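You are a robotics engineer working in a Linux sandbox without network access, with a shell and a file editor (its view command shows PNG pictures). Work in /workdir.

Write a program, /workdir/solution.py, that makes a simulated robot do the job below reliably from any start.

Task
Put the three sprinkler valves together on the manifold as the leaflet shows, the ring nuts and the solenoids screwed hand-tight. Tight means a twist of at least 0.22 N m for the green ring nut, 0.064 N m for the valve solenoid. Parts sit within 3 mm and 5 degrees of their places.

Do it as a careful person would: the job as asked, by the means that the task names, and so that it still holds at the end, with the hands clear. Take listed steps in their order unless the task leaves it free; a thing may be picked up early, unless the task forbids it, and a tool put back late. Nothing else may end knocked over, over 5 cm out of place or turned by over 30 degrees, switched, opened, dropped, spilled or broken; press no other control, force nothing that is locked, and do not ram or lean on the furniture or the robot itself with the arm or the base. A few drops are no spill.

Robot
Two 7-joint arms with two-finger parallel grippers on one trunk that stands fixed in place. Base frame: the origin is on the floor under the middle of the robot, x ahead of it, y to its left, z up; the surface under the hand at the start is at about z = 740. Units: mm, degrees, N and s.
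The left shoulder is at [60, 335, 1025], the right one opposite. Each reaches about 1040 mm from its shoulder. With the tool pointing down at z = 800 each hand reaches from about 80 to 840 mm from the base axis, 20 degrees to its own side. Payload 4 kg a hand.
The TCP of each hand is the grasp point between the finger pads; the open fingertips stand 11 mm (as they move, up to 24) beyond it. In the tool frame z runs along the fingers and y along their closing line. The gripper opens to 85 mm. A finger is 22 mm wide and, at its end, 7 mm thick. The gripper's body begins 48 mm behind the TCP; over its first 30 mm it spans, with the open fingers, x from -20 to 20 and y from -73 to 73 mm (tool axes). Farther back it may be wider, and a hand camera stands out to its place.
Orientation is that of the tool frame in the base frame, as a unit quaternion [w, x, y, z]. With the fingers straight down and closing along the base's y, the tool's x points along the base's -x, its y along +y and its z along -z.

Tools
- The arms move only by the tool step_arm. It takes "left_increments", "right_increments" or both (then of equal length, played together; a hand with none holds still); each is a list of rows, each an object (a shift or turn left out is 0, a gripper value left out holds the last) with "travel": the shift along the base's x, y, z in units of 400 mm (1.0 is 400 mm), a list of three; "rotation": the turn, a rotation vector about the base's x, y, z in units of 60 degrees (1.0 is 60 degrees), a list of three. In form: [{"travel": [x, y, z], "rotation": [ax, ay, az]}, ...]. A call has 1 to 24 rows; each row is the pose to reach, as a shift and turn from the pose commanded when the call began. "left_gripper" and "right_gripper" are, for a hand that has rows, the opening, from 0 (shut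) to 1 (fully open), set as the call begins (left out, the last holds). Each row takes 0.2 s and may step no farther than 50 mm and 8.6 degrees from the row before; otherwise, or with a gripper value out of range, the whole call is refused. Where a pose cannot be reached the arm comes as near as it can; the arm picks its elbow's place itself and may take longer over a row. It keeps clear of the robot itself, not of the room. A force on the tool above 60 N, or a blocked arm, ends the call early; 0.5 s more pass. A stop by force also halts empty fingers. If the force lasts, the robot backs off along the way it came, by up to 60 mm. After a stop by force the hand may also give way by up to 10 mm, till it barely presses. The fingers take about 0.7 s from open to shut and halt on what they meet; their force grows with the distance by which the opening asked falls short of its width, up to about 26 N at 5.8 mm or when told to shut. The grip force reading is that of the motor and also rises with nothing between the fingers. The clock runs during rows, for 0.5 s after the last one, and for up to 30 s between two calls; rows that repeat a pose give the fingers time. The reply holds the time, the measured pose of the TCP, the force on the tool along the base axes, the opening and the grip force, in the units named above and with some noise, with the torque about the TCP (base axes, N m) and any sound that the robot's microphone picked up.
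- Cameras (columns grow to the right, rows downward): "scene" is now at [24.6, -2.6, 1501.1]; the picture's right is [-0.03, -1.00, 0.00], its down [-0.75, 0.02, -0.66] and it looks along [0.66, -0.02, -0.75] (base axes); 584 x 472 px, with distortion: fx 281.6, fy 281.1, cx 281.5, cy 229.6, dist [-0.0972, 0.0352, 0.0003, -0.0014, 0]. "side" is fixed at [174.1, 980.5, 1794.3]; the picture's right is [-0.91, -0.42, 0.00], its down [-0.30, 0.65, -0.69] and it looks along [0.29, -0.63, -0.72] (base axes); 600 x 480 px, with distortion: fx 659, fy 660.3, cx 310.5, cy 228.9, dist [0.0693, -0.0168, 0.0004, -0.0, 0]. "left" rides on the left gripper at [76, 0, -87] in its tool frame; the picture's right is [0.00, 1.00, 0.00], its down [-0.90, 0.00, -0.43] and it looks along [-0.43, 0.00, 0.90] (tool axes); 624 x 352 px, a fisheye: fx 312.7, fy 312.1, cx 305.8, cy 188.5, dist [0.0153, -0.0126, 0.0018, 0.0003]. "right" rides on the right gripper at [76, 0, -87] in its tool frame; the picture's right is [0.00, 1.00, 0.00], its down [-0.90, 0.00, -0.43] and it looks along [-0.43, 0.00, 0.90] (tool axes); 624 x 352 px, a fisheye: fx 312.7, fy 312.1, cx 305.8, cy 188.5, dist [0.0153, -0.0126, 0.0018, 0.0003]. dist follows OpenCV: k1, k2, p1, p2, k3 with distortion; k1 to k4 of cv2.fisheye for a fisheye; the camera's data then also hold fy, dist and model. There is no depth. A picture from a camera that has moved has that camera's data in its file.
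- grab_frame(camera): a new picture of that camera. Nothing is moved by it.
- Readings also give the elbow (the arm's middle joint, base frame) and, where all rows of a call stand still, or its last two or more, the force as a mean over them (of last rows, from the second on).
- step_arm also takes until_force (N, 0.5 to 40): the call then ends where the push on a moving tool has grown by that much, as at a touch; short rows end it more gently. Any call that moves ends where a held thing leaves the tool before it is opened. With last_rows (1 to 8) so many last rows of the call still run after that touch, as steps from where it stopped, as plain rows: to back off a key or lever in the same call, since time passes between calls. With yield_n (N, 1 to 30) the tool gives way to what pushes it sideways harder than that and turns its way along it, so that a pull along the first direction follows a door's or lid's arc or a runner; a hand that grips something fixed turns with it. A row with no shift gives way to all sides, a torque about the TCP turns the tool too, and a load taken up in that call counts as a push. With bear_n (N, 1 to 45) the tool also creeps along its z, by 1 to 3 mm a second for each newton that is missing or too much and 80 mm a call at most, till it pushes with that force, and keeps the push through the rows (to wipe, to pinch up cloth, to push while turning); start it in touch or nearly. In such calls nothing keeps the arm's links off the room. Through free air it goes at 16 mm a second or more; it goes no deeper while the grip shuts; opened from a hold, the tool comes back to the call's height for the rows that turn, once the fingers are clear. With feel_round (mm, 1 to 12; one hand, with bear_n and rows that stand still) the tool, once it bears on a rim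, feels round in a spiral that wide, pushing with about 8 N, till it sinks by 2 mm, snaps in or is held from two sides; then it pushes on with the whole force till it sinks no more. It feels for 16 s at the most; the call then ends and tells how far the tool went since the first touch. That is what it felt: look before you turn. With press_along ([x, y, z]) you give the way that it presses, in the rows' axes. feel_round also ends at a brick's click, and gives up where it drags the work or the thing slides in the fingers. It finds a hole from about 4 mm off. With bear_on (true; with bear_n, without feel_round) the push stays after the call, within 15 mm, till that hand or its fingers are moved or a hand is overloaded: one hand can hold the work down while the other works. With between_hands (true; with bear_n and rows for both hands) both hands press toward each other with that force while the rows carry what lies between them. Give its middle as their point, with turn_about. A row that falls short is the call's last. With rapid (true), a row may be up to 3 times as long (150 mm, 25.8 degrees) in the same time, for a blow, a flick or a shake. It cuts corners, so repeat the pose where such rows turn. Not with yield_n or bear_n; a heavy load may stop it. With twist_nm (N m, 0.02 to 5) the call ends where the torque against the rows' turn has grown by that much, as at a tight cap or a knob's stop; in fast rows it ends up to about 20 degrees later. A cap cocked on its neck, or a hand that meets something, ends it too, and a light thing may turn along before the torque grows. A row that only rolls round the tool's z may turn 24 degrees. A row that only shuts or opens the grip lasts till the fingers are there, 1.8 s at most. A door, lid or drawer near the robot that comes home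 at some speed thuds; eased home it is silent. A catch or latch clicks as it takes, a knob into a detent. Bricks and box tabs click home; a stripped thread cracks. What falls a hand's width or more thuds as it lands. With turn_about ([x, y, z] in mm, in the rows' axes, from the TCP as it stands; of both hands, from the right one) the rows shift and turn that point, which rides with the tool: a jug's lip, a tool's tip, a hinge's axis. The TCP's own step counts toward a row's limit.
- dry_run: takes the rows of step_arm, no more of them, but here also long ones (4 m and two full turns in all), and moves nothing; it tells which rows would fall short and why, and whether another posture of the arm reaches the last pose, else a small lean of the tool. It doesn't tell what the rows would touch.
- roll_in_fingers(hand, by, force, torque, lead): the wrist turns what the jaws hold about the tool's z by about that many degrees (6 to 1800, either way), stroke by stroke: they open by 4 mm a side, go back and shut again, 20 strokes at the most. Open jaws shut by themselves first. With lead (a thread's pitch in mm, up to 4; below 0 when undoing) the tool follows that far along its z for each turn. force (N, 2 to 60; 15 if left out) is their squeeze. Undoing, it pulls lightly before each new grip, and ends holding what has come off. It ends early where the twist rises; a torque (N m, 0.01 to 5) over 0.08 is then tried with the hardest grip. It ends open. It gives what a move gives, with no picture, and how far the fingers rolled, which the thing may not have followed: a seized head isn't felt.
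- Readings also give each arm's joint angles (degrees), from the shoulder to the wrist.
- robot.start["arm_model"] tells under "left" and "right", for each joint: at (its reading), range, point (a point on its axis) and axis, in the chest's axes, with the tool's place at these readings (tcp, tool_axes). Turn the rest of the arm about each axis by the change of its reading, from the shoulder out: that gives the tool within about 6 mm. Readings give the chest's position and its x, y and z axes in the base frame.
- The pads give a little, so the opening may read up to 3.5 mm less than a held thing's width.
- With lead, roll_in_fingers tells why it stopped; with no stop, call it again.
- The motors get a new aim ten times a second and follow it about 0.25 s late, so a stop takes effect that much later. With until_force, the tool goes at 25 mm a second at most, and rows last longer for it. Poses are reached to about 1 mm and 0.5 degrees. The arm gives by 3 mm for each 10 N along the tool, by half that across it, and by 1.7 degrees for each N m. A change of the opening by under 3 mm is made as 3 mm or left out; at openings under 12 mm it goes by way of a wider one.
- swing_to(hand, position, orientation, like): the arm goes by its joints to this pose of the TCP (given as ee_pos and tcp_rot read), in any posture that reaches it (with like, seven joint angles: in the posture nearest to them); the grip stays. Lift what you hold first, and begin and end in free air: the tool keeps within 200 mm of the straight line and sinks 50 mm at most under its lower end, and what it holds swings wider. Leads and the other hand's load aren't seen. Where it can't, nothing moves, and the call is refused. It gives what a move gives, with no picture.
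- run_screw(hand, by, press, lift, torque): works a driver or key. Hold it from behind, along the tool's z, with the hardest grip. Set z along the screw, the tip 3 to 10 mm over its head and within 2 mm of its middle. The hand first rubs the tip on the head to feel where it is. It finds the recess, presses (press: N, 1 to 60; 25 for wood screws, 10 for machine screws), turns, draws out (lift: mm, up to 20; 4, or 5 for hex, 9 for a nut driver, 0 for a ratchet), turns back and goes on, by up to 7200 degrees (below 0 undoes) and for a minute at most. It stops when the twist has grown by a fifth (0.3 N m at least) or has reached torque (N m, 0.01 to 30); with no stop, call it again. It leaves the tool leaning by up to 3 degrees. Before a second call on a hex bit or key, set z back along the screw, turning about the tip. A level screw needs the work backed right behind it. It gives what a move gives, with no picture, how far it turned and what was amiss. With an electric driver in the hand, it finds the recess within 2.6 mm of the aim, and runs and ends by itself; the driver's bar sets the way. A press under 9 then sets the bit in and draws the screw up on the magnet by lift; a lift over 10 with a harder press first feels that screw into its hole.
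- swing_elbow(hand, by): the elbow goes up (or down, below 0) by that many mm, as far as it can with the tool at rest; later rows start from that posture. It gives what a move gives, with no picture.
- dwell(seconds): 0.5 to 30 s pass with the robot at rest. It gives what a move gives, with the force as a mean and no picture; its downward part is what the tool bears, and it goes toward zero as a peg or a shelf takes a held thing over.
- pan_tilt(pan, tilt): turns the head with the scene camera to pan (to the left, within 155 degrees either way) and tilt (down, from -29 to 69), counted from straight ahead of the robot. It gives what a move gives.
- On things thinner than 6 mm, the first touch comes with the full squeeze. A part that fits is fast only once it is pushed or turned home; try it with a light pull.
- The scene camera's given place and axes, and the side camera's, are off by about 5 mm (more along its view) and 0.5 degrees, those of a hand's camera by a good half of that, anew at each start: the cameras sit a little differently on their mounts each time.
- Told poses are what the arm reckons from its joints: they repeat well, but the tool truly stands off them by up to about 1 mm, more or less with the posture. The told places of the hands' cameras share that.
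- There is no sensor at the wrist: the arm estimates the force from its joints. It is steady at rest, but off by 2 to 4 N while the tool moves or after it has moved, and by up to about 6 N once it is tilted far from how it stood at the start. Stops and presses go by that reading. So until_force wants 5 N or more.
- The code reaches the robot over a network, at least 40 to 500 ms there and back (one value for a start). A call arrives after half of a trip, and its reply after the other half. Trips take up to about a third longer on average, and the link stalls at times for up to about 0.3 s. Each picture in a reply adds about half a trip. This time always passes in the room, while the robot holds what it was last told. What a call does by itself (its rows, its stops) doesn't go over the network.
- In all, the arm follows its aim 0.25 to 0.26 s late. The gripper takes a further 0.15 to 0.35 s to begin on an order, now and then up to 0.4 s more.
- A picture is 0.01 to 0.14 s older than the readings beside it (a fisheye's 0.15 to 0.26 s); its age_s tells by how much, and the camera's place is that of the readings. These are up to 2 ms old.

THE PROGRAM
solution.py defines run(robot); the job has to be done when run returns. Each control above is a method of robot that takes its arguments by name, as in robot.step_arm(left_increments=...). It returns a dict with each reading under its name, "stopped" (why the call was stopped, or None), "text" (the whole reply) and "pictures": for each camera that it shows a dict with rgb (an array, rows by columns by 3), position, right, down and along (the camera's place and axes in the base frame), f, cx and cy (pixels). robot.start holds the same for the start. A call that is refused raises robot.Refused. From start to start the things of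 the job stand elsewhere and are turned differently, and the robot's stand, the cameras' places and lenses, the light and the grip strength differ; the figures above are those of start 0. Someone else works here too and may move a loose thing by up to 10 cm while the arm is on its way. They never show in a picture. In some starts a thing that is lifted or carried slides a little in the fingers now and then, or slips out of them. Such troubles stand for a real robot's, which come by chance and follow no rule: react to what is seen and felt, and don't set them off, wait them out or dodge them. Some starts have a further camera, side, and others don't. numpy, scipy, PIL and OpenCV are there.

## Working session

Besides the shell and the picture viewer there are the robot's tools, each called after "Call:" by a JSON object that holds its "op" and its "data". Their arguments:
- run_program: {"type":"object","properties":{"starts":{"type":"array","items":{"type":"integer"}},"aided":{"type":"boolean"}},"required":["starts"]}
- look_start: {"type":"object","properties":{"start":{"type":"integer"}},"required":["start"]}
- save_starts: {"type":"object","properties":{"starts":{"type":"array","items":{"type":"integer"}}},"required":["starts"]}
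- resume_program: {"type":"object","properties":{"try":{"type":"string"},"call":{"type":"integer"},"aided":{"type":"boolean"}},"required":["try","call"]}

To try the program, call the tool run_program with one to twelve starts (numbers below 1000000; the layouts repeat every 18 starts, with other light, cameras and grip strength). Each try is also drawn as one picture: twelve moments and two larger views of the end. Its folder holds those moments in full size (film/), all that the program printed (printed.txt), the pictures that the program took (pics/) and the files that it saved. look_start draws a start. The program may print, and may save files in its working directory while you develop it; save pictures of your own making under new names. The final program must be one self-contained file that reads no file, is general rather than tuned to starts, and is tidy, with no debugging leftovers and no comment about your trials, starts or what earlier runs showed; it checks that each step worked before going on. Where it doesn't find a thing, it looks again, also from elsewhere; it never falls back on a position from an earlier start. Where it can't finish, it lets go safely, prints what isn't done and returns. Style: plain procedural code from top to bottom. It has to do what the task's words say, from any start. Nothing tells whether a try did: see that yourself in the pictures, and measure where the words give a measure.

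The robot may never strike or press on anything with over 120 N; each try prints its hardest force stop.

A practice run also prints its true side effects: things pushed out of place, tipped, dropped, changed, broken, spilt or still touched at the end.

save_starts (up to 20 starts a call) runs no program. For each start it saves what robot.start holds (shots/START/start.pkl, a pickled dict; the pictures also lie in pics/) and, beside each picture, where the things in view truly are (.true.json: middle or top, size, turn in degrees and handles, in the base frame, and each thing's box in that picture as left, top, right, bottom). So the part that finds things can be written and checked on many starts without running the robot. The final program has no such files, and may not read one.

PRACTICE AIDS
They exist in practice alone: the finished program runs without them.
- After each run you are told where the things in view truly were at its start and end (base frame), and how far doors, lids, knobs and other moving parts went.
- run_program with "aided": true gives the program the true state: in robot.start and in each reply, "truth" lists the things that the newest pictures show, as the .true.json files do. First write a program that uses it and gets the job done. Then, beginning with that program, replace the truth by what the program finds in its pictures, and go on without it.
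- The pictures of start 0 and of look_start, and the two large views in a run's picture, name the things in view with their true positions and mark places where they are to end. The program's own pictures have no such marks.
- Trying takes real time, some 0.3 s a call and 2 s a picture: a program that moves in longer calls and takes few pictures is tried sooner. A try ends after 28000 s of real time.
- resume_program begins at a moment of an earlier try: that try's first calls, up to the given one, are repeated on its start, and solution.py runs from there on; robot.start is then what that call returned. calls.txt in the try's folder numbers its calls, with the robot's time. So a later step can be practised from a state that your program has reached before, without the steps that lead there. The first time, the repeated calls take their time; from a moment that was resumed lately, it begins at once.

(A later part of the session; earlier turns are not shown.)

```bash
cd /workdir && cat src/a_head.py src/e_look.py
```

```text
"""Builds up the three sprinkler valves on their manifold, in the leaflet's order.

Lengths are in mm, angles in degrees, places in the robot's base frame. A pose of
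a hand is [x, y, z, yaw, tilt]: the fingers point down, lean by 'tilt' toward the
heading 'yaw', and close across that heading. A step that fails raises
RuntimeError; the robot then looks again and has another go.
"""
from functools import lru_cache
from itertools import islice

import cv2
import numpy as np
from scipy.optimize import least_squares
from scipy.spatial.transform import Rotation

UP = np.array([0.0, 0.0, 1.0])
TABLE = 740.0

# How a colour looks beside the red table: (red, green, yellow, brightness).
COLOURS = {
    "table": (1.0, 0.0, 0.0, 0.0),
    "black": (0.1, 0.0, 0.0, -0.45),
    "shade": (0.85, 0.0, 0.0, -0.65),
    "metal": (0.35, 0.0, 0.0, 0.2),
    "grey": (0.0, 0.0, 0.0, 0.4),
    "white": (0.0, 0.0, 0.0, 0.8),
    "green": (0.0, 1.0, 0.1, -0.1),
    "yellow": (0.0, 0.0, 1.0, 0.6),
    "amber": (0.9, 0.0, 0.9, 0.0),
    "brass": (0.5, 0.0, 0.8, 0.1),
    "wood": (0.2, 0.0, 0.35, 0.6),
}
# Glossy walls that are seen from above mirror the table.
MIRRORING = {"black": "shade", "yellow": "amber"}

# A round thing is a stack of rings: (bottom, top, outer radius, inner radius, colour).
SHAPES = {
    "valve": ((0, 1, 14.1, 0, "black"), (0, 10, 19.6, 14, "black"), (0, 21.3, 22, 19.5, "green")),
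    "diaphragm": ((0, 8, 11, 0, "white"), (8, 11.5, 18.5, 0, "black"), (11.5, 26, 6, 0, "white")),
    "spring": ((0, 1, 6.4, 0, "shade"), (0, 18, 8.5, 6.3, "metal")),
    "bonnet": ((0, 5.5, 18, 11, "grey"), (5.5, 9.5, 22.5, 11, "grey"), (9.5, 22.5, 16.5, 11, "grey"),
               (19, 22.5, 16.5, 0, "grey"), (22.5, 33, 12.5, 7.9, "grey")),
    "nut": ((0, 18, 29, 23.5, "green"), (13.5, 18, 29, 17.8, "green")),
    "solenoid": ((0, 8, 6.5, 0, "brass"), (8, 19, 14, 0, "black"), (19, 25.3, 13.4, 0, "black"),
                 (25.3, 36.3, 13.5, 0, "yellow"), (36.3, 42, 13.4, 0, "black"), (42, 47, 6, 0, "black")),
}
STACK = ("diaphragm", "spring", "bonnet", "nut", "solenoid")
# The leans from upright at which a part can lie on the table: first as it is laid out, then after a fall.
RESTS = {"diaphragm": (0, 45, 131), "spring": (0, 90), "bonnet": (0, 114, 180), "nut": (0, 90, 180), "solenoid": (90, 0, 180)}
# The likeness from which a part is believed even with little bare table round it.
UNMISTAKABLE = {"diaphragm": 0.65, "spring": np.inf, "bonnet": 0.65, "nut": 0.65, "solenoid": 0.45}
VALVE_NAMES = ("FRONT", "BACK", "BEDS")

# The height of each thing's foot in a finished valve, and how far above that a threaded one starts.
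SEAT = {"valve": TABLE + 44.7, "diaphragm": TABLE + 47, "spring": TABLE + 59, "bonnet": TABLE + 60,
        "nut": TABLE + 56, "solenoid": TABLE + 85}
THREAD = {"nut": {"depth": 7.0, "pitch": 3.0, "twist": 0.35}, "solenoid": {"depth": 4.0, "pitch": 2.0, "twist": 0.16}}

# How a standing part is held: its width, the fingertips' height over its foot, and the opening that leaves it on a valve.
GRIP = {"diaphragm": (12.1, 16.5, 18), "spring": (17.1, 8.5, 26), "bonnet": (32.9, 12.5, 47),
        "nut": (58.4, 4.5, 74), "solenoid": (27.6, 16.0, 44)}
# Where any other part is held: its width there, and how far that is from its foot.
WAIST = {"diaphragm": (37.0, 9.75), "spring": (17.1, 9.0), "bonnet": (45.0, 7.5), "nut": (58.4, 9.0), "solenoid": (27.6, 27.0)}
# The leans between which a hand can come down to the table, and to a solenoid that stands on it.
TABLE_TILTS, SOLENOID_TILTS = (-62.0, 40.0), (-68.0, 54.0)

# The manifold from its middle valve, with the pipe toward +y; the holder from its middle.
VALVE_PITCH = 95.0
BOARD = ((-150, -66), (150, 94), TABLE + 13)
PIPE = ((-150, 46), (150, 87), TABLE + 52)
HOLDER_SIZE, HOLDER_TOP = (180.0, 50.0), TABLE + 18
HOLES, HOLE_WIDTH = (-60.0, 0.0, 60.0), 17.0

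SHOULDER = {"left": np.array([60.0, 335.0, 1025.0]), "right": np.array([60.0, -335.0, 1025.0])}
UPPER_ARM, FOREARM, WRIST = 421.0, 314.0, 309.5
REACH, ELBOW_TOP, EASY_JOINTS = (258.0, 720.0), 1412.0, [0, 30, -30, 80, 0, 80, 0]
PARK = {"left": (350.0, 570.0, 1040.0), "right": (620.0, -370.0, 1040.0)}
MAP_CORNER, MAP_CELL, MAP_SIZE = np.array([0.0, -700.0]), 2.0, (620, 860)

# The robot, its last readings, and all that it has found out.
world = {}


# ---------------------------------------------------------------- looking

def look(hand):
    """A picture from a hand's camera, with its colours read and the fingers masked."""
    reply = world["robot"].grab_frame(camera=hand)
    world["truth"] = reply.get("truth")  #dbg
    picture = reply["pictures"][hand]
    view = {"rgb": np.asarray(picture["rgb"]), "position": np.array(picture["position"], float),
            "axes": np.array([picture["right"], picture["down"], picture["along"]], float), "dist": list(picture["dist"]),
            "focal": np.array([picture["f"], picture["fy"]]), "centre": np.array([picture["cx"], picture["cy"]])}
    view = remounted(view, world["mount"].get(hand, np.zeros(6)))
    view["open"] = np.pad(np.ones(np.array(view["rgb"].shape[:2]) - 6, np.float32), 3)
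    position, frame = tool(hand)
    for points in hand_blocks(round(opening(hand)))[:6]:
        hide(view, "open", position + points @ frame.T)
    if hand not in world["table colour"]:
        world["table colour"][hand] = table_colour(view["rgb"])
    read_colours(view, world["table colour"][hand])
    keep_view(hand, view)  #dbg
    return view


def mark_ground(view, area, solids):
    """Masks the pixels in which an area of the map shows, past these solids, unless something lies on it."""
    rows, columns = np.indices(view["open"].shape)
    view["ground"] = view["open"] * (area > 0)[cell_of(on_plane(view, np.dstack([columns, rows]), view["floor"]))]
    for points in solids:
        hide(view, "ground", points)


def wooden_top(floor):
    """The map's cells in which the holder's top or the manifold's board lies open, given its height."""
    return solid_heights(fixtures(), np.zeros(MAP_SIZE)) == floor


def on_wood(view, floor):
    """The view with the wooden top at this height taken for the table."""
    seen, top = {**view, "floor": floor}, wooden_top(floor)
    solids = [points for points in fixtures() if points[:, 2].max() > HOLDER_TOP]
    solids += [np.array([on_fixture("holder", hole + x, y, HOLDER_TOP) for x in (-7, 7) for y in (-7, 7)]) for hole in HOLES]
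    mark_ground(seen, top, solids)
    if seen["ground"].sum() > 300:
        usual = np.median(view["tint"][seen["ground"] > 0], axis=0)
        wood = np.clip(2 - 3 * np.linalg.norm(view["tint"] - usual, axis=-1) / np.linalg.norm(usual), 0, 1)
        seen["gain"] = {name: gain - wood * (gain + np.float32(full_gain(name))) for name, gain in view["gain"].items()}
        seen["bare"] = np.maximum(view["bare"], wood)
        mark_ground(seen, grown(top, 24), solids)
    return seen


def find_on_table(view):
    """The parts on the table; those that may have fallen are also sought right beside the others."""
    found = find_parts(view, STACK)
    if world["upset"]:
        rest = {**view, "ground": view["ground"].copy()}
        for part in found:
            hide(rest, "ground", hull_points(part["kind"], part["at"], part["axis"]))
        found += [{**part, "free": 0.7} for part in find_parts(rest, STACK) if part["kind"] in world["upset"]]
    return [part for part in found if world["room"][cell_of(part["at"])] < TABLE + (30 if fallen(part) else 60)]


def missing(kind):
    """Whether the valves need more parts of a kind than are known to be on the table."""
    known = sum(part["kind"] == kind and part["floor"] == TABLE for part in world["parts"])
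    return known < sum(count <= STACK.index(kind) for count in world["built"])


def find_on_wood(view):
    """Missing parts that have fallen on the holder or on the manifold's board."""
    kinds = [kind for kind in world["upset"] if missing(kind)]
    found = [part for floor in (HOLDER_TOP, BOARD[2]) if kinds for part in find_parts(on_wood(view, floor), kinds)]
    return [{**part, "free": 0.7} for part in found if wooden_top(part["floor"])[cell_of(part["at"])] and part["range"] < 500]


def remember(part):
    world["parts"] = [known for known in world["parts"] if apart(known["at"], part["at"]) >= 26] + [part]


def note_parts(view):
    """Brings the list of loose parts up to date with a picture; gives those that it shows."""
    def trust(part):
        return part["shown"] ** 4 / max(part["range"], 260)

    def gone(part):
        there = match_part(view, part["kind"], part["at"], part["axis"], grid(0, 1))
        return there["shown"] > 0.9 and there["bare"] > 0.85 and there["range"] < 1.2 * max(part["range"], 400)

    mark_ground(view, shrunk(world["top"], 6), fixtures())
    world["parts"], found = [part for part in world["parts"] if not gone(part)], []
    for find in (find_on_table, find_on_wood):
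        for part in find(view):
            if all(apart(part["at"], known["at"]) > 25 for known in found):
                found.append(part)
                if all(1.1 * trust(part) > trust(known) for known in world["parts"] if apart(known["at"], part["at"]) < 26):
                    remember(part)
    world["parts"] = [part for part in world["parts"] if part["floor"] == TABLE or missing(part["kind"])]
    return found


def note_table(views, covered):
    """Adds the bare table in these views, and what lies under the things in 'covered', to the map of the room."""
    for view in views:
        pixels = project(view, map_places())
        steep = unit(view["position"] - map_places())[..., 2] > 0.45
        world["bare"] |= steep & in_sight(view, pixels) & (sample(view["bare"], pixels) > 0.75)
    for points in covered:
        world["bare"] |= grown(footprint(points), 14) > 0
    world["room"], world["top"] = room_heights()


def survey():
    """Looks over the whole table with both hands, from other angles each time."""
    views, skew = [], (0, 35, -35)[world["surveys"] % 3]
    world["surveys"] += 1
    if world["surveys"] > 1:
        park("left")
    stations = {"right": ((380, -220, 0), (620, -170, -22)),
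                "left": ((400, 130, 0), (600, 130, -22), (620, 440, -22), (400, 470, 0))}
    for hand, places in stations.items():
        for x, y, tilt in places:
            travel(hand, np.array([x, y, 1060, facing(hand, (x, y), 180 + skew), tilt]), 85)
            views.append(look(hand))
        if hand == "right":
            park(hand)
    for name, turn in (("manifold", 360), ("holder", 180)):
        rough = find_fixture(views, name, (550, 100), 480, 4, range(0, turn, 4))
        best = find_fixture(views, name, rough["at"], 200, 2, rough["yaw"] + np.arange(-5, 5.1))
        log("fixture", name, rough, best)  #dbg
        if best["fit"] > 0.45 and (name not in world or apart(best["at"], world[name]["at"]) > 6):
            world[name] = best
        elif name not in world:
            raise RuntimeError(f"the {name} was not found")
    note_table(views, fixtures())
    for part in world["parts"]:
        part["range"] = 700.0
    for view in views:
        note_parts(view)
    note_table([], [hull_points(part["kind"], part["at"], part["axis"]) for part in world["parts"] if part["free"] > 0.85])
    log_parts()  #dbg


def overlook(hand, place, height, roll):
    """A clear pose from which a hand's camera has a place in the upper middle of its picture."""
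    heights, points = grown(height_map(hand), 10), hand_points(opening(hand), world["held"])
    poses = [np.array([*(place + tool_frame(yaw, tilt) @ [0.27 * (back + 87) - 76, 0, -back]), yaw, tilt])
             for back in (height, height + 40) for yaw in (facing(hand, place, roll), facing(hand, place, 180))
             for tilt in (0, -10, 10, -20, 20, -30)]
    clear = [pose for pose in poses if headroom(heights, points, pose) > 10]
    if not clear:
        raise RuntimeError("no room to look")
    return next((pose for pose in clear if can_reach(hand, pose)), pulled_in(hand, clear[0]))


def look_around(hand, place):
    """Looks from high up for parts that have moved away from a place."""
    travel(hand, overlook(hand, at_height(place, TABLE), 270, 180), 85)
    note_parts(look(hand))
    log_parts()  #dbg


def calibrate(hand):
    """Finds how a hand's camera really sits, from the holder's edges as seen at several rolls of the wrist."""
    def place(values, view):
        return remounted(view, values[3:]), at_height(values, HOLDER_TOP), turned(values[2])

    views, middle = [], on_fixture("holder", 0, 0, HOLDER_TOP)
    for roll, height in ((180, 220), (120, 120), (50, 170), (235, 130), (305, 170)):
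        travel(hand, overlook(hand, middle, height, roll), 85)
        views.append(look(hand))
    rough = find_fixture(views, "holder", middle, 230, 2, world["holder"]["yaw"] + np.arange(-30, 30.1, 1.5))
    values, share = fit_edges("holder", views, place, [*rough["at"][:2], rough["yaw"], *np.zeros(6)], (12, 9, 6, 4, 3, 2, 2))
    log("holder", values, share)  #dbg
    if share < 0.45:
        survey()
        raise RuntimeError("the holder is not where it was seen")
    world["holder"], world["mount"][hand] = {"at": at_height(values, 0), "yaw": values[2]}, values[3:]


def guide(valve):
    """What a valve shows to centre its next part on."""
    return ("valve", "diaphragm", "valve", "bonnet", "bonnet", "solenoid")[world["built"][valve]]


def measure_on_valve(view, valve, kind, within):
    """Measures something seated in a valve; gives its middle, or None if it isn't there."""
    middle, _, share = measure(view, kind, valve_place(valve, SEAT[kind] + length(kind) / 2), UP, within)
    log("on valve", valve, kind, middle, middle - valve_place(valve, middle[2]), "share", share)  #dbg
    return middle if share > 0.25 else None


def locate_manifold(hand):
    """Measures where the manifold stands, from one picture of all of it."""
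    roll = (world["manifold"]["yaw"] + 90 - facing(hand, valve_place(1, 0), 0) - 90) % 180 + 90
    travel(hand, overlook(hand, on_fixture("manifold", 0, 10, TABLE + 50), 210, roll))
    view = look(hand)
    rough = find_fixture([view], "manifold", world["manifold"]["at"], 280, 2, world["manifold"]["yaw"] + np.arange(-30, 30.1, 1.5))
    log("manifold", rough)  #dbg
    if rough["fit"] < 0.4:
        raise RuntimeError("the manifold is not where it was seen")
    world["manifold"] = rough
    found = {valve: measure_on_valve(view, valve, guide(valve), 8) for valve in range(3)}
    found = {valve: at_height(middle, 0) for valve, middle in found.items() if middle is not None}
    if len(found) > 1:
        first, last = min(found), max(found)
        row = (found[last] - found[first]) / (last - first)
        if abs(np.linalg.norm(row) - VALVE_PITCH) < 2.5:
            world["manifold"] = {"at": found[first] + (1 - first) * row, "yaw": bearing(row)}


def measure_held(view, doubted):
    """Hides the held part in a view; where it is doubted, first measures how far it has slid in the fingers."""
    held = world["held"]
    position, frame = tool(held["hand"])
    middle, axis, shift = position + frame @ held["taken at"], frame @ held["axis"], np.zeros(3)
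    if doubted:
        shift, _ = best_shift(view, held["kind"], middle, frame_along(axis, frame[:, 1]), np.arange(-6, 6.1, 0.4)[:, None] * axis)
    held["at"] = held["taken at"] + shift @ frame
    log("held", held["kind"], "shift", -shift[2], truth_held())  #dbg
    hide(view, "open", hull_points(held["kind"], middle + shift, axis))
```

```bash
cd /workdir && cat src/f_job.py
```

```text
# ---------------------------------------------------------------- planning a grip

def grasp(part, yaw, tilt, offset=0, slack=20):
    """A way to take a part: the hand's pose, the width that it will hold, and the opening that it comes with."""
    kind, frame, lean = part["kind"], tool_frame(yaw, tilt), abs(np.sin(np.radians(tilt)))
    if standing(part):
        width, level = GRIP[kind][0], GRIP[kind][1] + 5 + 7 * lean
    elif abs(frame[:, 1] @ part["axis"]) > 0.7:
        width, level = length(kind), length(kind) / 2
    else:
        width, level = WAIST[kind]
    point = part["at"] + (level - length(kind) / 2) * part["axis"]
    overlap = 5 if standing(part) else min(7.7 - 3 * lean, (point[2] - part["floor"] - 2 - 11 * lean) / -frame[2, 2])
    position = point + offset * heading(yaw) - (finger_tip(width) - overlap) * frame[:, 2]
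    return {"pose": np.array([*position, yaw, tilt]), "width": width, "opening": width + slack}


def margin_maps(heights):
    return [grown(heights, margin) for margin in (2, 6, 10, 16)]


def crowding(maps, points, pose):
    """0 where a hand has ample room, more as it has less, and infinite where it doesn't fit."""
    return (np.inf, 8, 3, 1, 0)[sum(headroom(heights, points, pose) > 0 for heights in maps)]


def awkwardness(hand, pose):
    """A cost for a wrist that is rolled far from its middle or from where it is, and for an arm that is under the other."""
    roll, now = posture(hand, pose)[3], posture(hand, pose_of(hand))[3]
    return (abs(roll - 180) / 150) ** 3 + abs(roll - now) / 300 + 4 * (elbow_room(hand, shifted(pose, 200 * UP)) < 35)


def grasp_options(part, useful):
    """Grips as (cost, yaw, tilt, offset): those that bring a part on, or those that only serve to shift it."""
    lean, foot = angle_between(part["axis"], UP), bearing(-part["axis"])
    if useful and standing(part):
        return [(0, yaw, 0, 0) for yaw in range(0, 360, 15)]
    if useful and part["kind"] == "solenoid" and lean < 100:
        return ([(cost, foot, tilt, 0) for cost, tilt in ((1.2, 25), (0.5, 33), (0.2, 40))]
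                + [(cost, foot + 180, tilt, 0) for cost, tilt in ((1.2, -38), (0, -45), (0.2, -53))])
    if useful:
        turns = [(0, tilt, tilt - TABLE_TILTS[0]) for tilt in (0, 15, 25, 33, 40)]
        turns += [(180, tilt, TABLE_TILTS[1] - tilt) for tilt in (-15, -30, -45, -55)]
        return [(abs(tilt) / 60 + max(0, min(lean, 95) - turn) / 8, yaw + side, tilt, 0) for side, tilt, turn in turns
                if turn > min(lean, 95) - 12 for yaw in (range(0, 360, 30) if lean > 170 else [foot])]
    if not 10 < lean < 170:
        return [(abs(tilt) / 8, yaw, tilt, 0) for tilt in (0, -12, 12, -22, 22, -32) for yaw in range(0, 360, 15)]
    offsets = (0, -9, 7, 14) if part["kind"] == "solenoid" else (0, -6, 6)
    across = [(abs(tilt) / 12 + abs(offset) / 4, foot + side, tilt, offset * np.cos(np.radians(side)))
              for side in (0, 180) for tilt in (0, -15, 15, -30, 28, -42) for offset in offsets]
    endways = [(2 + abs(tilt) / 8, foot + side, tilt, offset) for side in (90, 270) for tilt in (0, -20, 20) for offset in (0, -4, 4)]
    return across + (endways if abs(lean - 90) < 5 else [])


def grasps(hand, part, maps, useful):
    """The grips on a part that a hand can reach and has room for, each with its cost, the best first."""
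    ways = []
    for cost, yaw, tilt, offset in grasp_options(part, useful):
        pose = grasp(part, yaw, tilt, offset)["pose"]
        if can_reach(hand, pose):
            failures = [failed for side, failed in world["failed"] if side == hand and apart(failed, pose) < 40]
            cost += awkwardness(hand, pose) + sum(3 + 6 * (abs(wrapped(failed[3:] - pose[3:])).max() < 20) for failed in failures)
            for extra, slack in ((0, 20), (1, 13), (3, 7)):
                way = grasp(part, yaw, tilt, offset, slack)
                ways.append({**way, "cost": cost + extra + crowding(maps, hand_points(way["opening"]), pose)})
    return sorted((way for way in ways if np.isfinite(way["cost"])), key=lambda way: way["cost"])


def gripped(part, pose):
    """How a part lies in a hand that shuts on it in this pose."""
    frame = tool_frame(*pose[3:])
    axis = part["axis"] @ frame
    return {"kind": part["kind"], "at": (part["at"] - pose[:3]) @ frame * [1, 0, 1], "tilt": pose[4],
            "axis": unit(axis * ([0, 1, 0] if abs(axis[1]) > 0.7 else [1, 0, 1]))}


def upright_tilt(held):
    return np.degrees(np.arctan2(-held["axis"][0], -held["axis"][2]))


def holding_pose(held, middle, yaw, tilt=None):
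    """The pose that has a held part's middle at a place; with no tilt given, the part is upright there."""
    tilt = upright_tilt(held) if tilt is None else tilt
    return np.array([*(middle - tool_frame(yaw, tilt) @ held["at"]), yaw, tilt])


def useful_grasps(hand, part, maps):
    """The grips that bring a standing part to its valve, or any other part upright; the best first."""
    return grasps(hand, part, maps, True) if hand == world["worker"] or not standing(part) else []


def plans(part, hands):
    """The ways for these hands to take a part, each marked with whether it brings the part on, the best first."""
    ways, doubt = [], 20 * max(0.0, 0.45 - part["likeness"]) + 14 * (part["free"] < 0.85)
    for hand in hands:
        maps, extra = margin_maps(height_map(hand, part)), doubt + 20 * (not standing(part)) + (hand != world["worker"])
        for useful, found in ((True, useful_grasps(hand, part, maps)), (False, grasps(hand, part, maps, False))):
            ways += [{**way, "cost": way["cost"] + extra + 12 * (not useful), "hand": hand, "part": part, "useful": useful}
                     for way in found[:1]]
    return sorted(ways, key=lambda way: way["cost"])


def choose(kind):
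    """The easiest way to take a part of this kind, or None."""
    ways = [way for part in world["parts"] if part["kind"] == kind for way in plans(part, SHOULDER)]
    return min(ways, key=lambda way: way["cost"], default=None)


# ---------------------------------------------------------------- taking and setting down

def forget(part):
    world["parts"] = [known for known in world["parts"] if known is not part]


def find_again(view, known):
    """A part, freshly measured in a close picture; None if it has gone from its place."""
    near = [found for found in note_parts(view) if found["kind"] == known["kind"] and apart(found["at"], known["at"]) < 26]
    if not near:
        return None
    part, guesses = near[0], near[:1]
    if part["kind"] in world["upset"]:
        seen = view if part["floor"] == TABLE else on_wood(view, part["floor"])
        guesses = [match_resting(seen, part["kind"], project(view, part["at"]), lean) for lean in rests(part["kind"])]
    if part["kind"] == "nut":
        rims = [{**guess, "axis": end * guess["axis"]} for guess in guesses for end in (1, -1) if abs(guess["axis"][2]) < 0.1]
        guesses = [guess for guess in guesses if abs(guess["axis"][2]) > 0.1]
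        guesses += [rim for rim in rims if "placed" not in known or rim["axis"] @ known["axis"] > -0.5]
    best = max((measure_loose(view, guess) for guess in guesses), key=lambda guess: guess["fit"])
    if best["fit"] <= 0:
        return None
    part = {**best, "free": part["free"]}
    remember(part)
    log("measured", part["kind"], part["at"], "lean", angle_between(part["axis"], UP), bearing(part["axis"]), "like", part["likeness"], truth_near(part["kind"], part["at"]))  #dbg
    return part


def take(way):
    """Looks closely at a part and takes it; gives the way in which it did."""
    hand, kind, failed = way["hand"], way["part"]["kind"], world["failed"]
    world["failed"] = failed + [(hand, way["pose"])]
    travel(hand, overlook(hand, way["part"]["at"], 85, posture(hand, straightened(way["pose"]))[3]), way["opening"])
    part = find_again(look(hand), way["part"])
    if part is None:
        forget(way["part"])
        look_around(hand, way["part"]["at"])
        raise RuntimeError(f"the {kind} is not where it was seen")
    world["failed"] = failed
    ways = plans(part, [hand])
    if not ways:
        raise RuntimeError(f"no room for the fingers at the {kind}")
    way = ways[0]
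    log("GRASP", kind, hand, way["pose"], way["useful"], "cost", way["cost"], "opening", way["opening"])  #dbg
    world["failed"] = failed + [(hand, way["pose"])]
    travel(hand, pulled_in(hand, shifted(way["pose"], 42 * UP)), way["opening"])
    if feel(hand, way["pose"]) > 2.5:
        lift(hand, 30)
        raise RuntimeError(f"the fingers met something on their way to the {kind}")
    set_grip(hand, 0)
    if abs(opening(hand) - way["width"]) > 2.5:
        set_grip(hand, way["opening"])
        lift(hand, 30)
        raise RuntimeError(f"the fingers missed the {kind}")
    forget(part)
    world["failed"] = failed
    held = gripped(part, pose_of(hand))
    world["held"] = {**held, "taken at": held["at"], "hand": hand, "width": opening(hand)}
    lift(hand, 30)
    return way


def let_go(width):
    """Opens the hand that holds a part, and lifts it clear."""
    hand, world["held"] = world["held"]["hand"], None
    set_grip(hand, width)
    lift(hand, 30)


def come_to_rest(kind, spot, axis):
    """A part as it settles on the table after it was let go at this lean."""
    axis = leaning(min(RESTS[kind], key=lambda lean: abs(lean - angle_between(axis, UP))), bearing(axis))
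    return {"kind": kind, "at": at_height(spot, TABLE + resting_height(kind, axis)), "axis": axis, "floor": TABLE,
            "likeness": 1.0, "shown": 1.0, "free": 1.0, "range": 400.0, "placed": True}


def free_spots(hand, kind):
    """Places on the table with room for a part; first those that are near, roomy and well away from the edges."""
    room, inland = (cv2.distanceTransform(mask.astype(np.uint8), cv2.DIST_L2, 5)[::12, ::12] * MAP_CELL
                    for mask in (world["top"] & (height_map(hand) <= TABLE), world["top"]))
    spots, free = map_places()[::12, ::12], room > radius(kind) + 22
    cost = np.linalg.norm(spots - tool(hand)[0], axis=-1) - 5 * np.minimum(room, 90) - 3 * np.minimum(inland, 180)
    return spots[free][np.argsort(cost[free])]


def set_down(righting=False):
    """Sets the held part on a free spot from which it can be brought on: as it lay, or as upright as the hand can turn it."""
    held = world["held"]
    hand, kind, tilt = held["hand"], held["kind"], held["tilt"]
    if righting:
        world["upset"].add(kind)
        tilt = upright_tilt(held)
        if not (kind == "solenoid" and SOLENOID_TILTS[0] < tilt < SOLENOID_TILTS[1]):
            tilt = np.clip(tilt, *TABLE_TILTS)
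    height = TABLE + 0.5 - np.min((hand_points(held["width"], held) - held["at"]) @ tool_frame(0, tilt)[2])
    maps, points = {side: margin_maps(height_map(side)) for side in SHOULDER}, hand_points(held["width"] + 16)
    for spot in free_spots(hand, kind):
        poses = [holding_pose(held, at_height(spot, height), yaw, tilt) for yaw in range(0, 360, 30)]
        poses = [pose for pose in poses if can_reach(hand, pose) and elbow_room(hand, shifted(pose, 100 * UP)) > 30
                 and crowding(maps[hand], points, pose) == 0]
        for pose in sorted(poses, key=lambda pose: awkwardness(hand, pose)):
            part = come_to_rest(kind, spot, tool_frame(*pose[3:]) @ held["axis"])
            if not any(way["cost"] < 2.2 for side in SHOULDER for way in useful_grasps(side, part, maps[side])):
                if standing(part):
                    break
            elif plan_route(hand, pulled_in(hand, shifted(pose, 20 * UP)), 0):
                log("SET DOWN", kind, pose, "lean", angle_between(tool_frame(*pose[3:]) @ held["axis"], UP), posture(hand, pose))  #dbg
                travel(hand, pulled_in(hand, shifted(pose, 20 * UP)))
                feel(hand, pose, 7)
                world["parts"].append(part)
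                let_go(held["width"] + 16)
                return
    raise RuntimeError(f"no free spot for the {kind}")


def make_ready(hand):
    """Gets the other hand out of the way, and this one's camera measured."""
    park(other(hand))
    if flipped(hand):
        untangle(hand)
    if hand not in world["mount"]:
        calibrate(hand)


def fetch(kind):
    """Gets a part of this kind upright into the worker's hand."""
    for _ in range(8):
        way = choose(kind)
        if way is None or way["part"]["floor"] > TABLE:
            world["upset"].add(kind)
            survey()
            way = choose(kind)
        if way is None:
            raise RuntimeError(f"no {kind} within reach")
        log("CHOICE", kind, way["part"]["at"], way["hand"], way["pose"], way["useful"], way["cost"])  #dbg
        make_ready(way["hand"])
        way = take(way)
        if way["useful"] and standing(way["part"]):
            return
        set_down(way["useful"])
    raise RuntimeError(f"the {kind} could not be brought to hand")
```

```bash
cd /workdir && cat src/d_arm.py
```

```text
# ---------------------------------------------------------------- the hands and the room they need

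def command(name, **arguments):
    world["reply"] = getattr(world["robot"], name)(**arguments)
    return world["reply"]


def reading(hand, name):
    return np.array(world["reply"][f"{hand}_{name}"], float)


def opening(hand):
    return float(world["reply"][f"{hand}_grip_width"])


def other(hand):
    return "right" if hand == "left" else "left"


def tool(hand):
    """The measured place and frame of a hand."""
    return reading(hand, "ee_pos"), Rotation.from_quat(np.roll(reading(hand, "tcp_rot"), -1)).as_matrix()


def tool_frame(yaw, tilt):
    sin, cos = np.sin(np.radians(tilt)), np.cos(np.radians(tilt))
    return np.column_stack([-cos * heading(yaw) - sin * UP, heading(yaw + 90), sin * heading(yaw) - cos * UP])


def pose_of(hand):
    position, frame = tool(hand)
    yaw = bearing(frame[:, 1]) - 90
    return np.array([*position, yaw, np.degrees(np.arctan2(frame[:, 2] @ heading(yaw), -frame[2, 2]))])


def shifted(pose, shift):
    return pose + [*shift, 0, 0]


def facing(hand, place, roll):
    """The yaw at which the wrist has this roll over a place; its roll runs from 5 to 355."""
    return bearing(at_height(place, 0) - SHOULDER[hand]) + roll


def finger_tip(width):
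    return np.interp(width, (0, 29, 45, 59, 74, 85), (24.3, 23.7, 22.0, 19.1, 15.0, 10.9))


@lru_cache(maxsize=None)
def hand_blocks(width):
    """The hand as blocks of points in the tool frame; the first six are the fingers."""
    tip, half = finger_tip(width), width / 2
    boxes = [((-11, half, tip - 38), (11, half + 7.5, tip), 4),
             ((-14, half + 2, tip - 50), (14, half + 20, tip - 28), 7),
             ((-20, half + 4, -80), (20, 47 + 0.31 * width, tip - 45), 10),
             ((-42, 0, -140), (42, 45, -75), 15), ((60, 0, -120), (102, 17, -78), 12),
             ((-60, 0, -175), (80, 48, -135), 16), ((-50, 0, -340), (50, 50, -175), 25)]
    blocks = []
    for low, high, step in boxes:
        ticks = [np.linspace(a, b, int(np.ceil((b - a) / step)) + 1) for a, b in zip(low, high)]
        points = np.stack(np.meshgrid(*ticks), -1).reshape(-1, 3)
        blocks += [points, points * [1, -1, 1]]
    return blocks


def hand_points(width, held=None):
    """Points all over a hand and what it holds, in the tool frame."""
    load = [hull_points(held["kind"], held["at"], held["axis"])] if held else []
    return np.vstack(hand_blocks(int(round(width))) + load)


def arm_joints(hand, pose):
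    """Where the shoulder, the elbow, the wrist and the TCP of an arm are, with its elbow up."""
    line = pose[:3] - WRIST * tool_frame(*pose[3:])[:, 2] - SHOULDER[hand]
    reach, side = np.linalg.norm(line), unit(np.cross(UP, line))
    along = (UPPER_ARM ** 2 - FOREARM ** 2 + reach ** 2) / (2 * reach)
    elbow = unit(line) * along + np.cross(unit(line), side) * np.sqrt(max(UPPER_ARM ** 2 - along ** 2, 0))
    return np.array([SHOULDER[hand], SHOULDER[hand] + elbow, SHOULDER[hand] + line, pose[:3]])


def posture(hand, pose):
    """An arm with its elbow up: its reach, the twist, bend and roll of its wrist, and the elbow's height."""
    frame, (shoulder, elbow, wrist, _) = tool_frame(*pose[3:]), arm_joints(hand, pose)
    forearm, side = unit(wrist - elbow), unit(np.cross(UP, wrist - shoulder))
    hinge = unit(np.cross(forearm, frame[:, 2]))
    roll = np.degrees(np.arctan2(np.cross(frame[:, 1], hinge) @ frame[:, 2], hinge @ frame[:, 1])) % 360
    return np.linalg.norm(wrist - shoulder), angle_between(side, hinge), angle_between(forearm, frame[:, 2]), roll, elbow[2]


def resting_pose(hand):
    return np.array([*PARK[hand], facing(hand, PARK[hand], 180), 0])


@lru_cache(maxsize=None)
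def rest_of_robot(hand):
    """Points along the trunk, and along the other arm at its rest."""
    joints = np.vstack([at_height(SHOULDER[other(hand)], TABLE), arm_joints(other(hand), resting_pose(other(hand)))])
    return np.vstack([np.linspace(joints[:-1], joints[1:], 12).reshape(-1, 3), np.linspace(TABLE * UP, 1550 * UP, 20)])


def elbow_room(hand, pose):
    """How much nearer an arm in this pose could come to the rest of the robot."""
    joints = arm_joints(hand, pose)
    links = np.linspace(joints[:-1], joints[1:], 9).reshape(-1, 1, 3)
    return np.sqrt(np.sum((links - rest_of_robot(hand)) ** 2, axis=-1).min()) - 130


def pulled_in(hand, pose):
    """The pose, moved toward or away from the shoulder till the arm spans it."""
    line = pose[:3] - WRIST * tool_frame(*pose[3:])[:, 2] - SHOULDER[hand]
    limits = [np.sqrt(max(reach ** 2 - line[2] ** 2, 150 ** 2)) for reach in (REACH[0] + 1, REACH[1] - 1)]
    out = np.hypot(line[0], line[1])
    return shifted(pose, (np.clip(out, *limits) - out) * unit(at_height(line, 0)))


def can_reach(hand, pose):
    """Whether an arm reaches a pose, leaning into it from upright, with some room left in its joints."""
    if not (REACH[0] + 4 < posture(hand, pose)[0] < REACH[1] - 4 and elbow_room(hand, shifted(pose, 30 * UP)) > 0):
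        return False
    for tilt in np.linspace(pose[4], 0, 1 + int(abs(pose[4]) / 15)):
        _, twist, bend, roll, _ = posture(hand, pulled_in(hand, np.array([*pose[:4], tilt])))
        if not (twist < 120 and 12 + twist / 8 < bend < 97 and 30 < roll < 330):
            return False
    return True


# ---------------------------------------------------------------- a map of heights

def cell_of(points):
    cells = np.round((np.asarray(points)[..., :2] - MAP_CORNER) / MAP_CELL).astype(int)
    return tuple(np.moveaxis(np.clip(cells, 0, np.array(MAP_SIZE) - 1), -1, 0))


@lru_cache(maxsize=None)
def map_places():
    x, y = np.meshgrid(*[np.arange(size) * MAP_CELL for size in MAP_SIZE], indexing="ij")
    return np.dstack([x + MAP_CORNER[0], y + MAP_CORNER[1], np.full(MAP_SIZE, TABLE)])


def footprint(points):
    """The map's cells under a convex thing."""
    mask = np.zeros(MAP_SIZE, np.uint8)
    cv2.fillConvexPoly(mask, cv2.convexHull(np.column_stack(cell_of(points)[::-1]).astype(np.int32)), 1)
    return mask > 0


def grown(layer, margin):
    size = 2 * int(round(margin / MAP_CELL)) + 1
    return cv2.dilate(layer.astype(np.float32), cv2.getStructuringElement(cv2.MORPH_ELLIPSE, (size, size)))


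def shrunk(layer, margin):
    return -grown(-layer.astype(np.float32), margin)


def on_fixture(name, x, y, z):
    """A point given in the frame of the manifold or the holder."""
    return at_height(world[name]["at"] + turned(world[name]["yaw"]) @ [x, y, 0], z)


def valve_place(valve, z):
    return on_fixture("manifold", (valve - 1) * VALVE_PITCH, 0, z)


def block(name, low, high, top):
    return np.array([on_fixture(name, x, y, z) for x in np.linspace(low[0], high[0], 5) for y in (low[1], high[1])
                     for z in (TABLE, top)])


def fixtures():
    """The manifold, with what is built on it, and the holder: as convex sets of points."""
    half = np.array(HOLDER_SIZE) / 2
    solids = [block("manifold", *BOARD), block("manifold", *PIPE), block("holder", -half, half, HOLDER_TOP)]
    for valve, count in enumerate(world["built"]):
        x = (valve - 1) * VALVE_PITCH
        solids.append(block("manifold", (x - 16, -55), (x + 16, 50), TABLE + 48))
        solids.append(np.array([valve_place(valve, TABLE + z) + 26 * heading(angle) for angle in range(0, 360, 20) for z in (0, 66)]))
        solids += [hull_points(kind, valve_place(valve, SEAT[kind] + length(kind) / 2), UP) for kind in STACK[:count]]
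    return solids


def room_heights():
    """The heights of what is neither a part nor a fixture: the walls, the leaflet and odds and ends."""
    seen = grown(shrunk(world["bare"], 4), 4).astype(np.uint8)
    _, label, stats, _ = cv2.connectedComponentsWithStats(seen, connectivity=4)
    seen = label == 1 + stats[1:, cv2.CC_STAT_AREA].argmax()
    rows, columns = (np.nonzero(count > 0.2 * count.max())[0] for count in (seen.sum(1), seen.sum(0)))
    top = np.zeros(MAP_SIZE, bool)
    top[rows[0]:rows[-1] + 1, columns[0]:columns[-1] + 1] = True
    unknown = grown(shrunk(top & ~seen, 8), 8).astype(np.uint8)
    heights = np.where(unknown, TABLE + 55, TABLE).astype(np.float32)
    count, label, stats, _ = cv2.connectedComponentsWithStats(unknown)
    for patch in (label == i for i in range(1, count) if stats[i, cv2.CC_STAT_AREA] * MAP_CELL ** 2 > 25000):
        front = shrunk(np.where(patch.any(0), patch.argmax(0), MAP_SIZE[0])[None], 40)
        behind = (np.arange(MAP_SIZE[0])[:, None] - front) * MAP_CELL
        heights[patch], top[patch] = TABLE + np.minimum(275, 15 + 2.2 * behind[patch]), False
    heights[rows[-1] + int(16 / MAP_CELL):] = heights[:, :max(columns[0] - int(60 / MAP_CELL), 0)] = 2000
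    return heights, top


def solid_heights(solids, heights):
    """A map of heights, raised to the tops of these convex things."""
    heights = heights.copy()
    for points in solids:
        np.maximum(heights, points[:, 2].max(), out=heights, where=footprint(points))
    return heights


def height_map(hand, without=None, berth=150):
    """The top of everything that a hand must keep clear of, the other hand at its rest included."""
    if "room" not in world:
        return np.full(MAP_SIZE, TABLE + 275, np.float32)
    loose = [hull_points(part["kind"], part["at"], part["axis"]) for part in world["parts"] if part is not without]
    column = np.array([PARK[other(hand)] + berth * heading(angle) + 500 * UP for angle in range(0, 360, 30)])
    return solid_heights(fixtures() + loose + [column], world["room"])


def headroom(heights, points, pose):
    """How far a hand at this pose could still sink."""
    placed = pose[:3] + points @ tool_frame(*pose[3:]).T
    return np.min(placed[:, 2] - heights[cell_of(placed)])


# ---------------------------------------------------------------- moving

def between(start, end, step):
    """Poses along a straight line, the start left out."""
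    change = end - start
    count = int(max(1, np.ceil(np.linalg.norm(change[:3]) / step), np.ceil(np.linalg.norm(change[3:]) / 7.5)))
    return [start + change * k / count for k in range(1, count + 1)]


def rows_for(hand, poses):
    """The rows that lead a hand through these poses; their turns go on past half a turn."""
    (position, frame), rows, turn = tool(hand), [], np.zeros(3)
    for pose in poses:
        short = Rotation.from_matrix(tool_frame(*pose[3:]) @ frame.T).as_rotvec(degrees=True)
        long = short - 360 * unit(short)
        turn = short if np.linalg.norm(short - turn) <= np.linalg.norm(long - turn) else long
        rows.append({"travel": ((pose[:3] - position) / 400).tolist(), "rotation": (turn / 60).tolist()})
    return rows


def still_rows(count):
    return [{"travel": [0, 0, 0], "rotation": [0, 0, 0]}] * count


def step(hand, rows, **options):
    """One call of step_arm; notes when a held part has gone."""
    reply = command("step_arm", **{f"{hand}_increments": rows}, **options)
    held = world["held"]
    log("step", hand, len(rows), options, pose_of(hand), "w", opening(hand), "F", reading(hand, "wrist_force"), "J", np.round(reading(hand, "joint angles")).astype(int), reply["stopped"] or "", notes())  #dbg
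    if held and held["hand"] == hand and opening(hand) < held["width"] - 4:
        world["held"], world["lost"] = None, {**held, "place": tool(hand)[0]}
        raise RuntimeError(f"the {held['kind']} slipped out of the fingers")
    return reply


def set_grip(hand, width):
    step(hand, still_rows(4), **{f"{hand}_gripper": min(width / 85, 1.0)})


def slide(hand, goal, pace=12.0):
    """Goes straight to a pose nearby and settles there."""
    start = pose_of(hand)
    path = between(start, np.array([*goal[:3], start[3] + wrapped(goal[3] - start[3]), goal[4]]), pace)
    for first in range(0, len(path), 22):
        poses = path[first:first + 22]
        step(hand, rows_for(hand, poses + 2 * poses[-1:]))


def feel(hand, goal, beyond=0.0):
    """Sinks gently to a pose, or that far beyond it, till it touches something; gives how far above the pose it ended."""
    for _ in range(2):
        start, end = shifted(goal, (tool(hand)[0][2] - goal[2]) * UP), shifted(goal, -beyond * UP)
        path = [start] + between(start, end, max(2.0, (start[2] - end[2]) / 20))
        stopped = step(hand, rows_for(hand, path + 2 * path[-1:]), until_force=7)["stopped"]
        if not stopped or tool(hand)[0][2] - goal[2] < 6:
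            break
    return tool(hand)[0][2] - goal[2]


def lift(hand, height):
    slide(hand, pulled_in(hand, shifted(pose_of(hand), height * UP)), 8)


def raise_elbow(hand):
    """Swings a sunken elbow up, though not to right over the shoulder, where the arm can flip over."""
    height = reading(hand, "elbow")[2]
    if height < min(posture(hand, pose_of(hand))[4] - (45 if hand == "left" else 20), ELBOW_TOP - 30):
        log("elbow", hand, reading(hand, "elbow"), posture(hand, pose_of(hand))[4])  #dbg
        command("swing_elbow", hand=hand, by=min(300, ELBOW_TOP - height))


def sweep(hand, corners, level):
    """Poses on one level, in arcs about the shoulder from corner to corner."""
    ends, arc = [np.array([apart(pose, SHOULDER[hand]), facing(hand, pose, 0), *pose[3:]]) for pose in corners], []
    for start, end in zip(ends, ends[1:]):
        change = end - start
        span = np.hypot(change[0], np.radians(change[1]) * max(start[0], end[0]))
        count = int(max(np.ceil(span / 25), np.ceil(np.linalg.norm(change[2:]) / 7.5)))
        arc += [start + change * k / count for k in range(count)]
    return [pulled_in(hand, np.array([*at_height(SHOULDER[hand] + out * heading(way), level), yaw, tilt]))
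            for out, way, yaw, tilt in arc + ends[-1:]]


def straightened(pose, pivot=0.0):
    """The pose with its lean taken out, turned about a point that far behind the TCP."""
    return np.array([*at_height(pose[:3] - pivot * tool_frame(*pose[3:])[:, 2], pose[2]), pose[3], 0])


def joints_allow(hand, path):
    """Whether the wrist can follow a path that begins where the hand is."""
    reach, twist, bend, roll, _ = np.array([posture(hand, pose) for pose in path]).T
    actual = 180 + reading(hand, "joint angles")[6] * (-1 if hand == "left" else 1)
    roll = np.degrees(np.unwrap(np.radians(roll)))
    roll += 360 * np.round((actual - roll[0]) / 360)
    return (np.all((roll > min(15, roll[0] - 5)) & (roll < max(345, roll[0] + 5))) and np.all(twist < max(150, twist[0] + 5))
            and np.all((bend > min(8, bend[0] - 2)) & (bend < max(113, bend[0] + 2))))


def routes(hand, goal, width):
    """The ways to a pose that are clear of everything: up, across on one level, and down; the shortest first."""
    start, held = pose_of(hand), world["held"]
    heights = grown(height_map(hand, berth=90), 16)
    points = hand_points(max(width, opening(hand)), held if held and held["hand"] == hand else None)
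    turn = wrapped(goal[3] - start[3])
    ends = [np.array([*goal[:3], start[3] + turn + whole, goal[4]]) for whole in (0, -360 * np.sign(turn))]
    ways = [[start, end] for end in ends] + [[start, straightened(start, pivot), straightened(end, pivot), end]
                                             for pivot in (0, WRIST / 2, WRIST) for end in ends]
    (low, high), least = sorted((start[2], goal[2])), min(0, elbow_room(hand, start) - 45)
    for level in [*np.arange(high, 1130, 15), *np.arange(high - 40, low - 40, -40).clip(low)]:
        for corners in ways:
            across = sweep(hand, corners, level)
            if (all(headroom(heights, points, pose) > 12 and elbow_room(hand, pose) > least for pose in across[::-1])
                    and joints_allow(hand, [start] + across + corners[-1:])):
                path = between(start, across[0], 25) + across[:1]
                for pose in across[1:]:
                    path += between(path[-1], pose, 40)
                yield path + across[-1:] + between(across[-1], corners[-1], 25)


def can_follow(hand, poses):
    """Asks the robot whether an arm can go along these poses."""
    some = poses[::-1][::len(poses) // 24 + 1][::-1]
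    text = world["robot"].dry_run(**{f"{hand}_increments": rows_for(hand, some)})["text"]
    if "fall short" in text: log("DRY", text[text.index("(row"):][:150], len(some), reading(hand, "joint angles"), poses[-1], posture(hand, poses[-1]))  #dbg
    return "fall short" not in text


def plan_route(hand, goal, width):
    """The best route to a pose that the arm can follow, or None."""
    return next((path for path in islice(routes(hand, goal, width), 0, 24, 3) if can_follow(hand, path)), None)


def travel(hand, goal, width=None):
    """Takes a hand to a pose, clear of everything; it opens to 'width' as it sets off."""
    raise_elbow(hand)
    path = plan_route(hand, goal, width or 0)
    if path is None:
        raise RuntimeError(f"no clear way for the {hand} hand")
    options = {f"{hand}_gripper": min(width / 85, 1.0)} if width else {}
    while path:
        poses, path = path[:22], path[22:]
        if not can_follow(hand, poses):
            raise RuntimeError(f"the {hand} arm cannot follow its way")
        reply = step(hand, rows_for(hand, poses + ([] if path else 2 * poses[-1:])), **options)
        if np.linalg.norm(tool(hand)[0] - poses[-1][:3]) > 8:
            raise RuntimeError(f"the {hand} hand did not arrive: {reply['stopped']}")
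        raise_elbow(hand)


def parked(hand):
    return apart(tool(hand)[0], PARK[hand]) < 10


def park(hand):
    if not parked(hand):
        travel(hand, resting_pose(hand), 85)


def flipped(hand):
    """Whether an arm has flipped over at its shoulder or at its wrist."""
    return reading(hand, "joint angles")[[1, 5]].min() < 0


def untangle(hand):
    """Lifts a hand and swings its arm by the joints into an easy posture at its rest."""
    lift(hand, max(0, TABLE + 280 - tool(hand)[0][2]))
    log("UNTANGLE", hand, pose_of(hand), reading(hand, "joint angles"))  #dbg
    if tool(hand)[0][2] > TABLE + 220:
        orientation = np.roll(Rotation.from_matrix(tool_frame(*resting_pose(hand)[3:])).as_quat(), 1)
        command("swing_to", hand=hand, position=list(PARK[hand]), orientation=orientation.tolist(), like=EASY_JOINTS)
```

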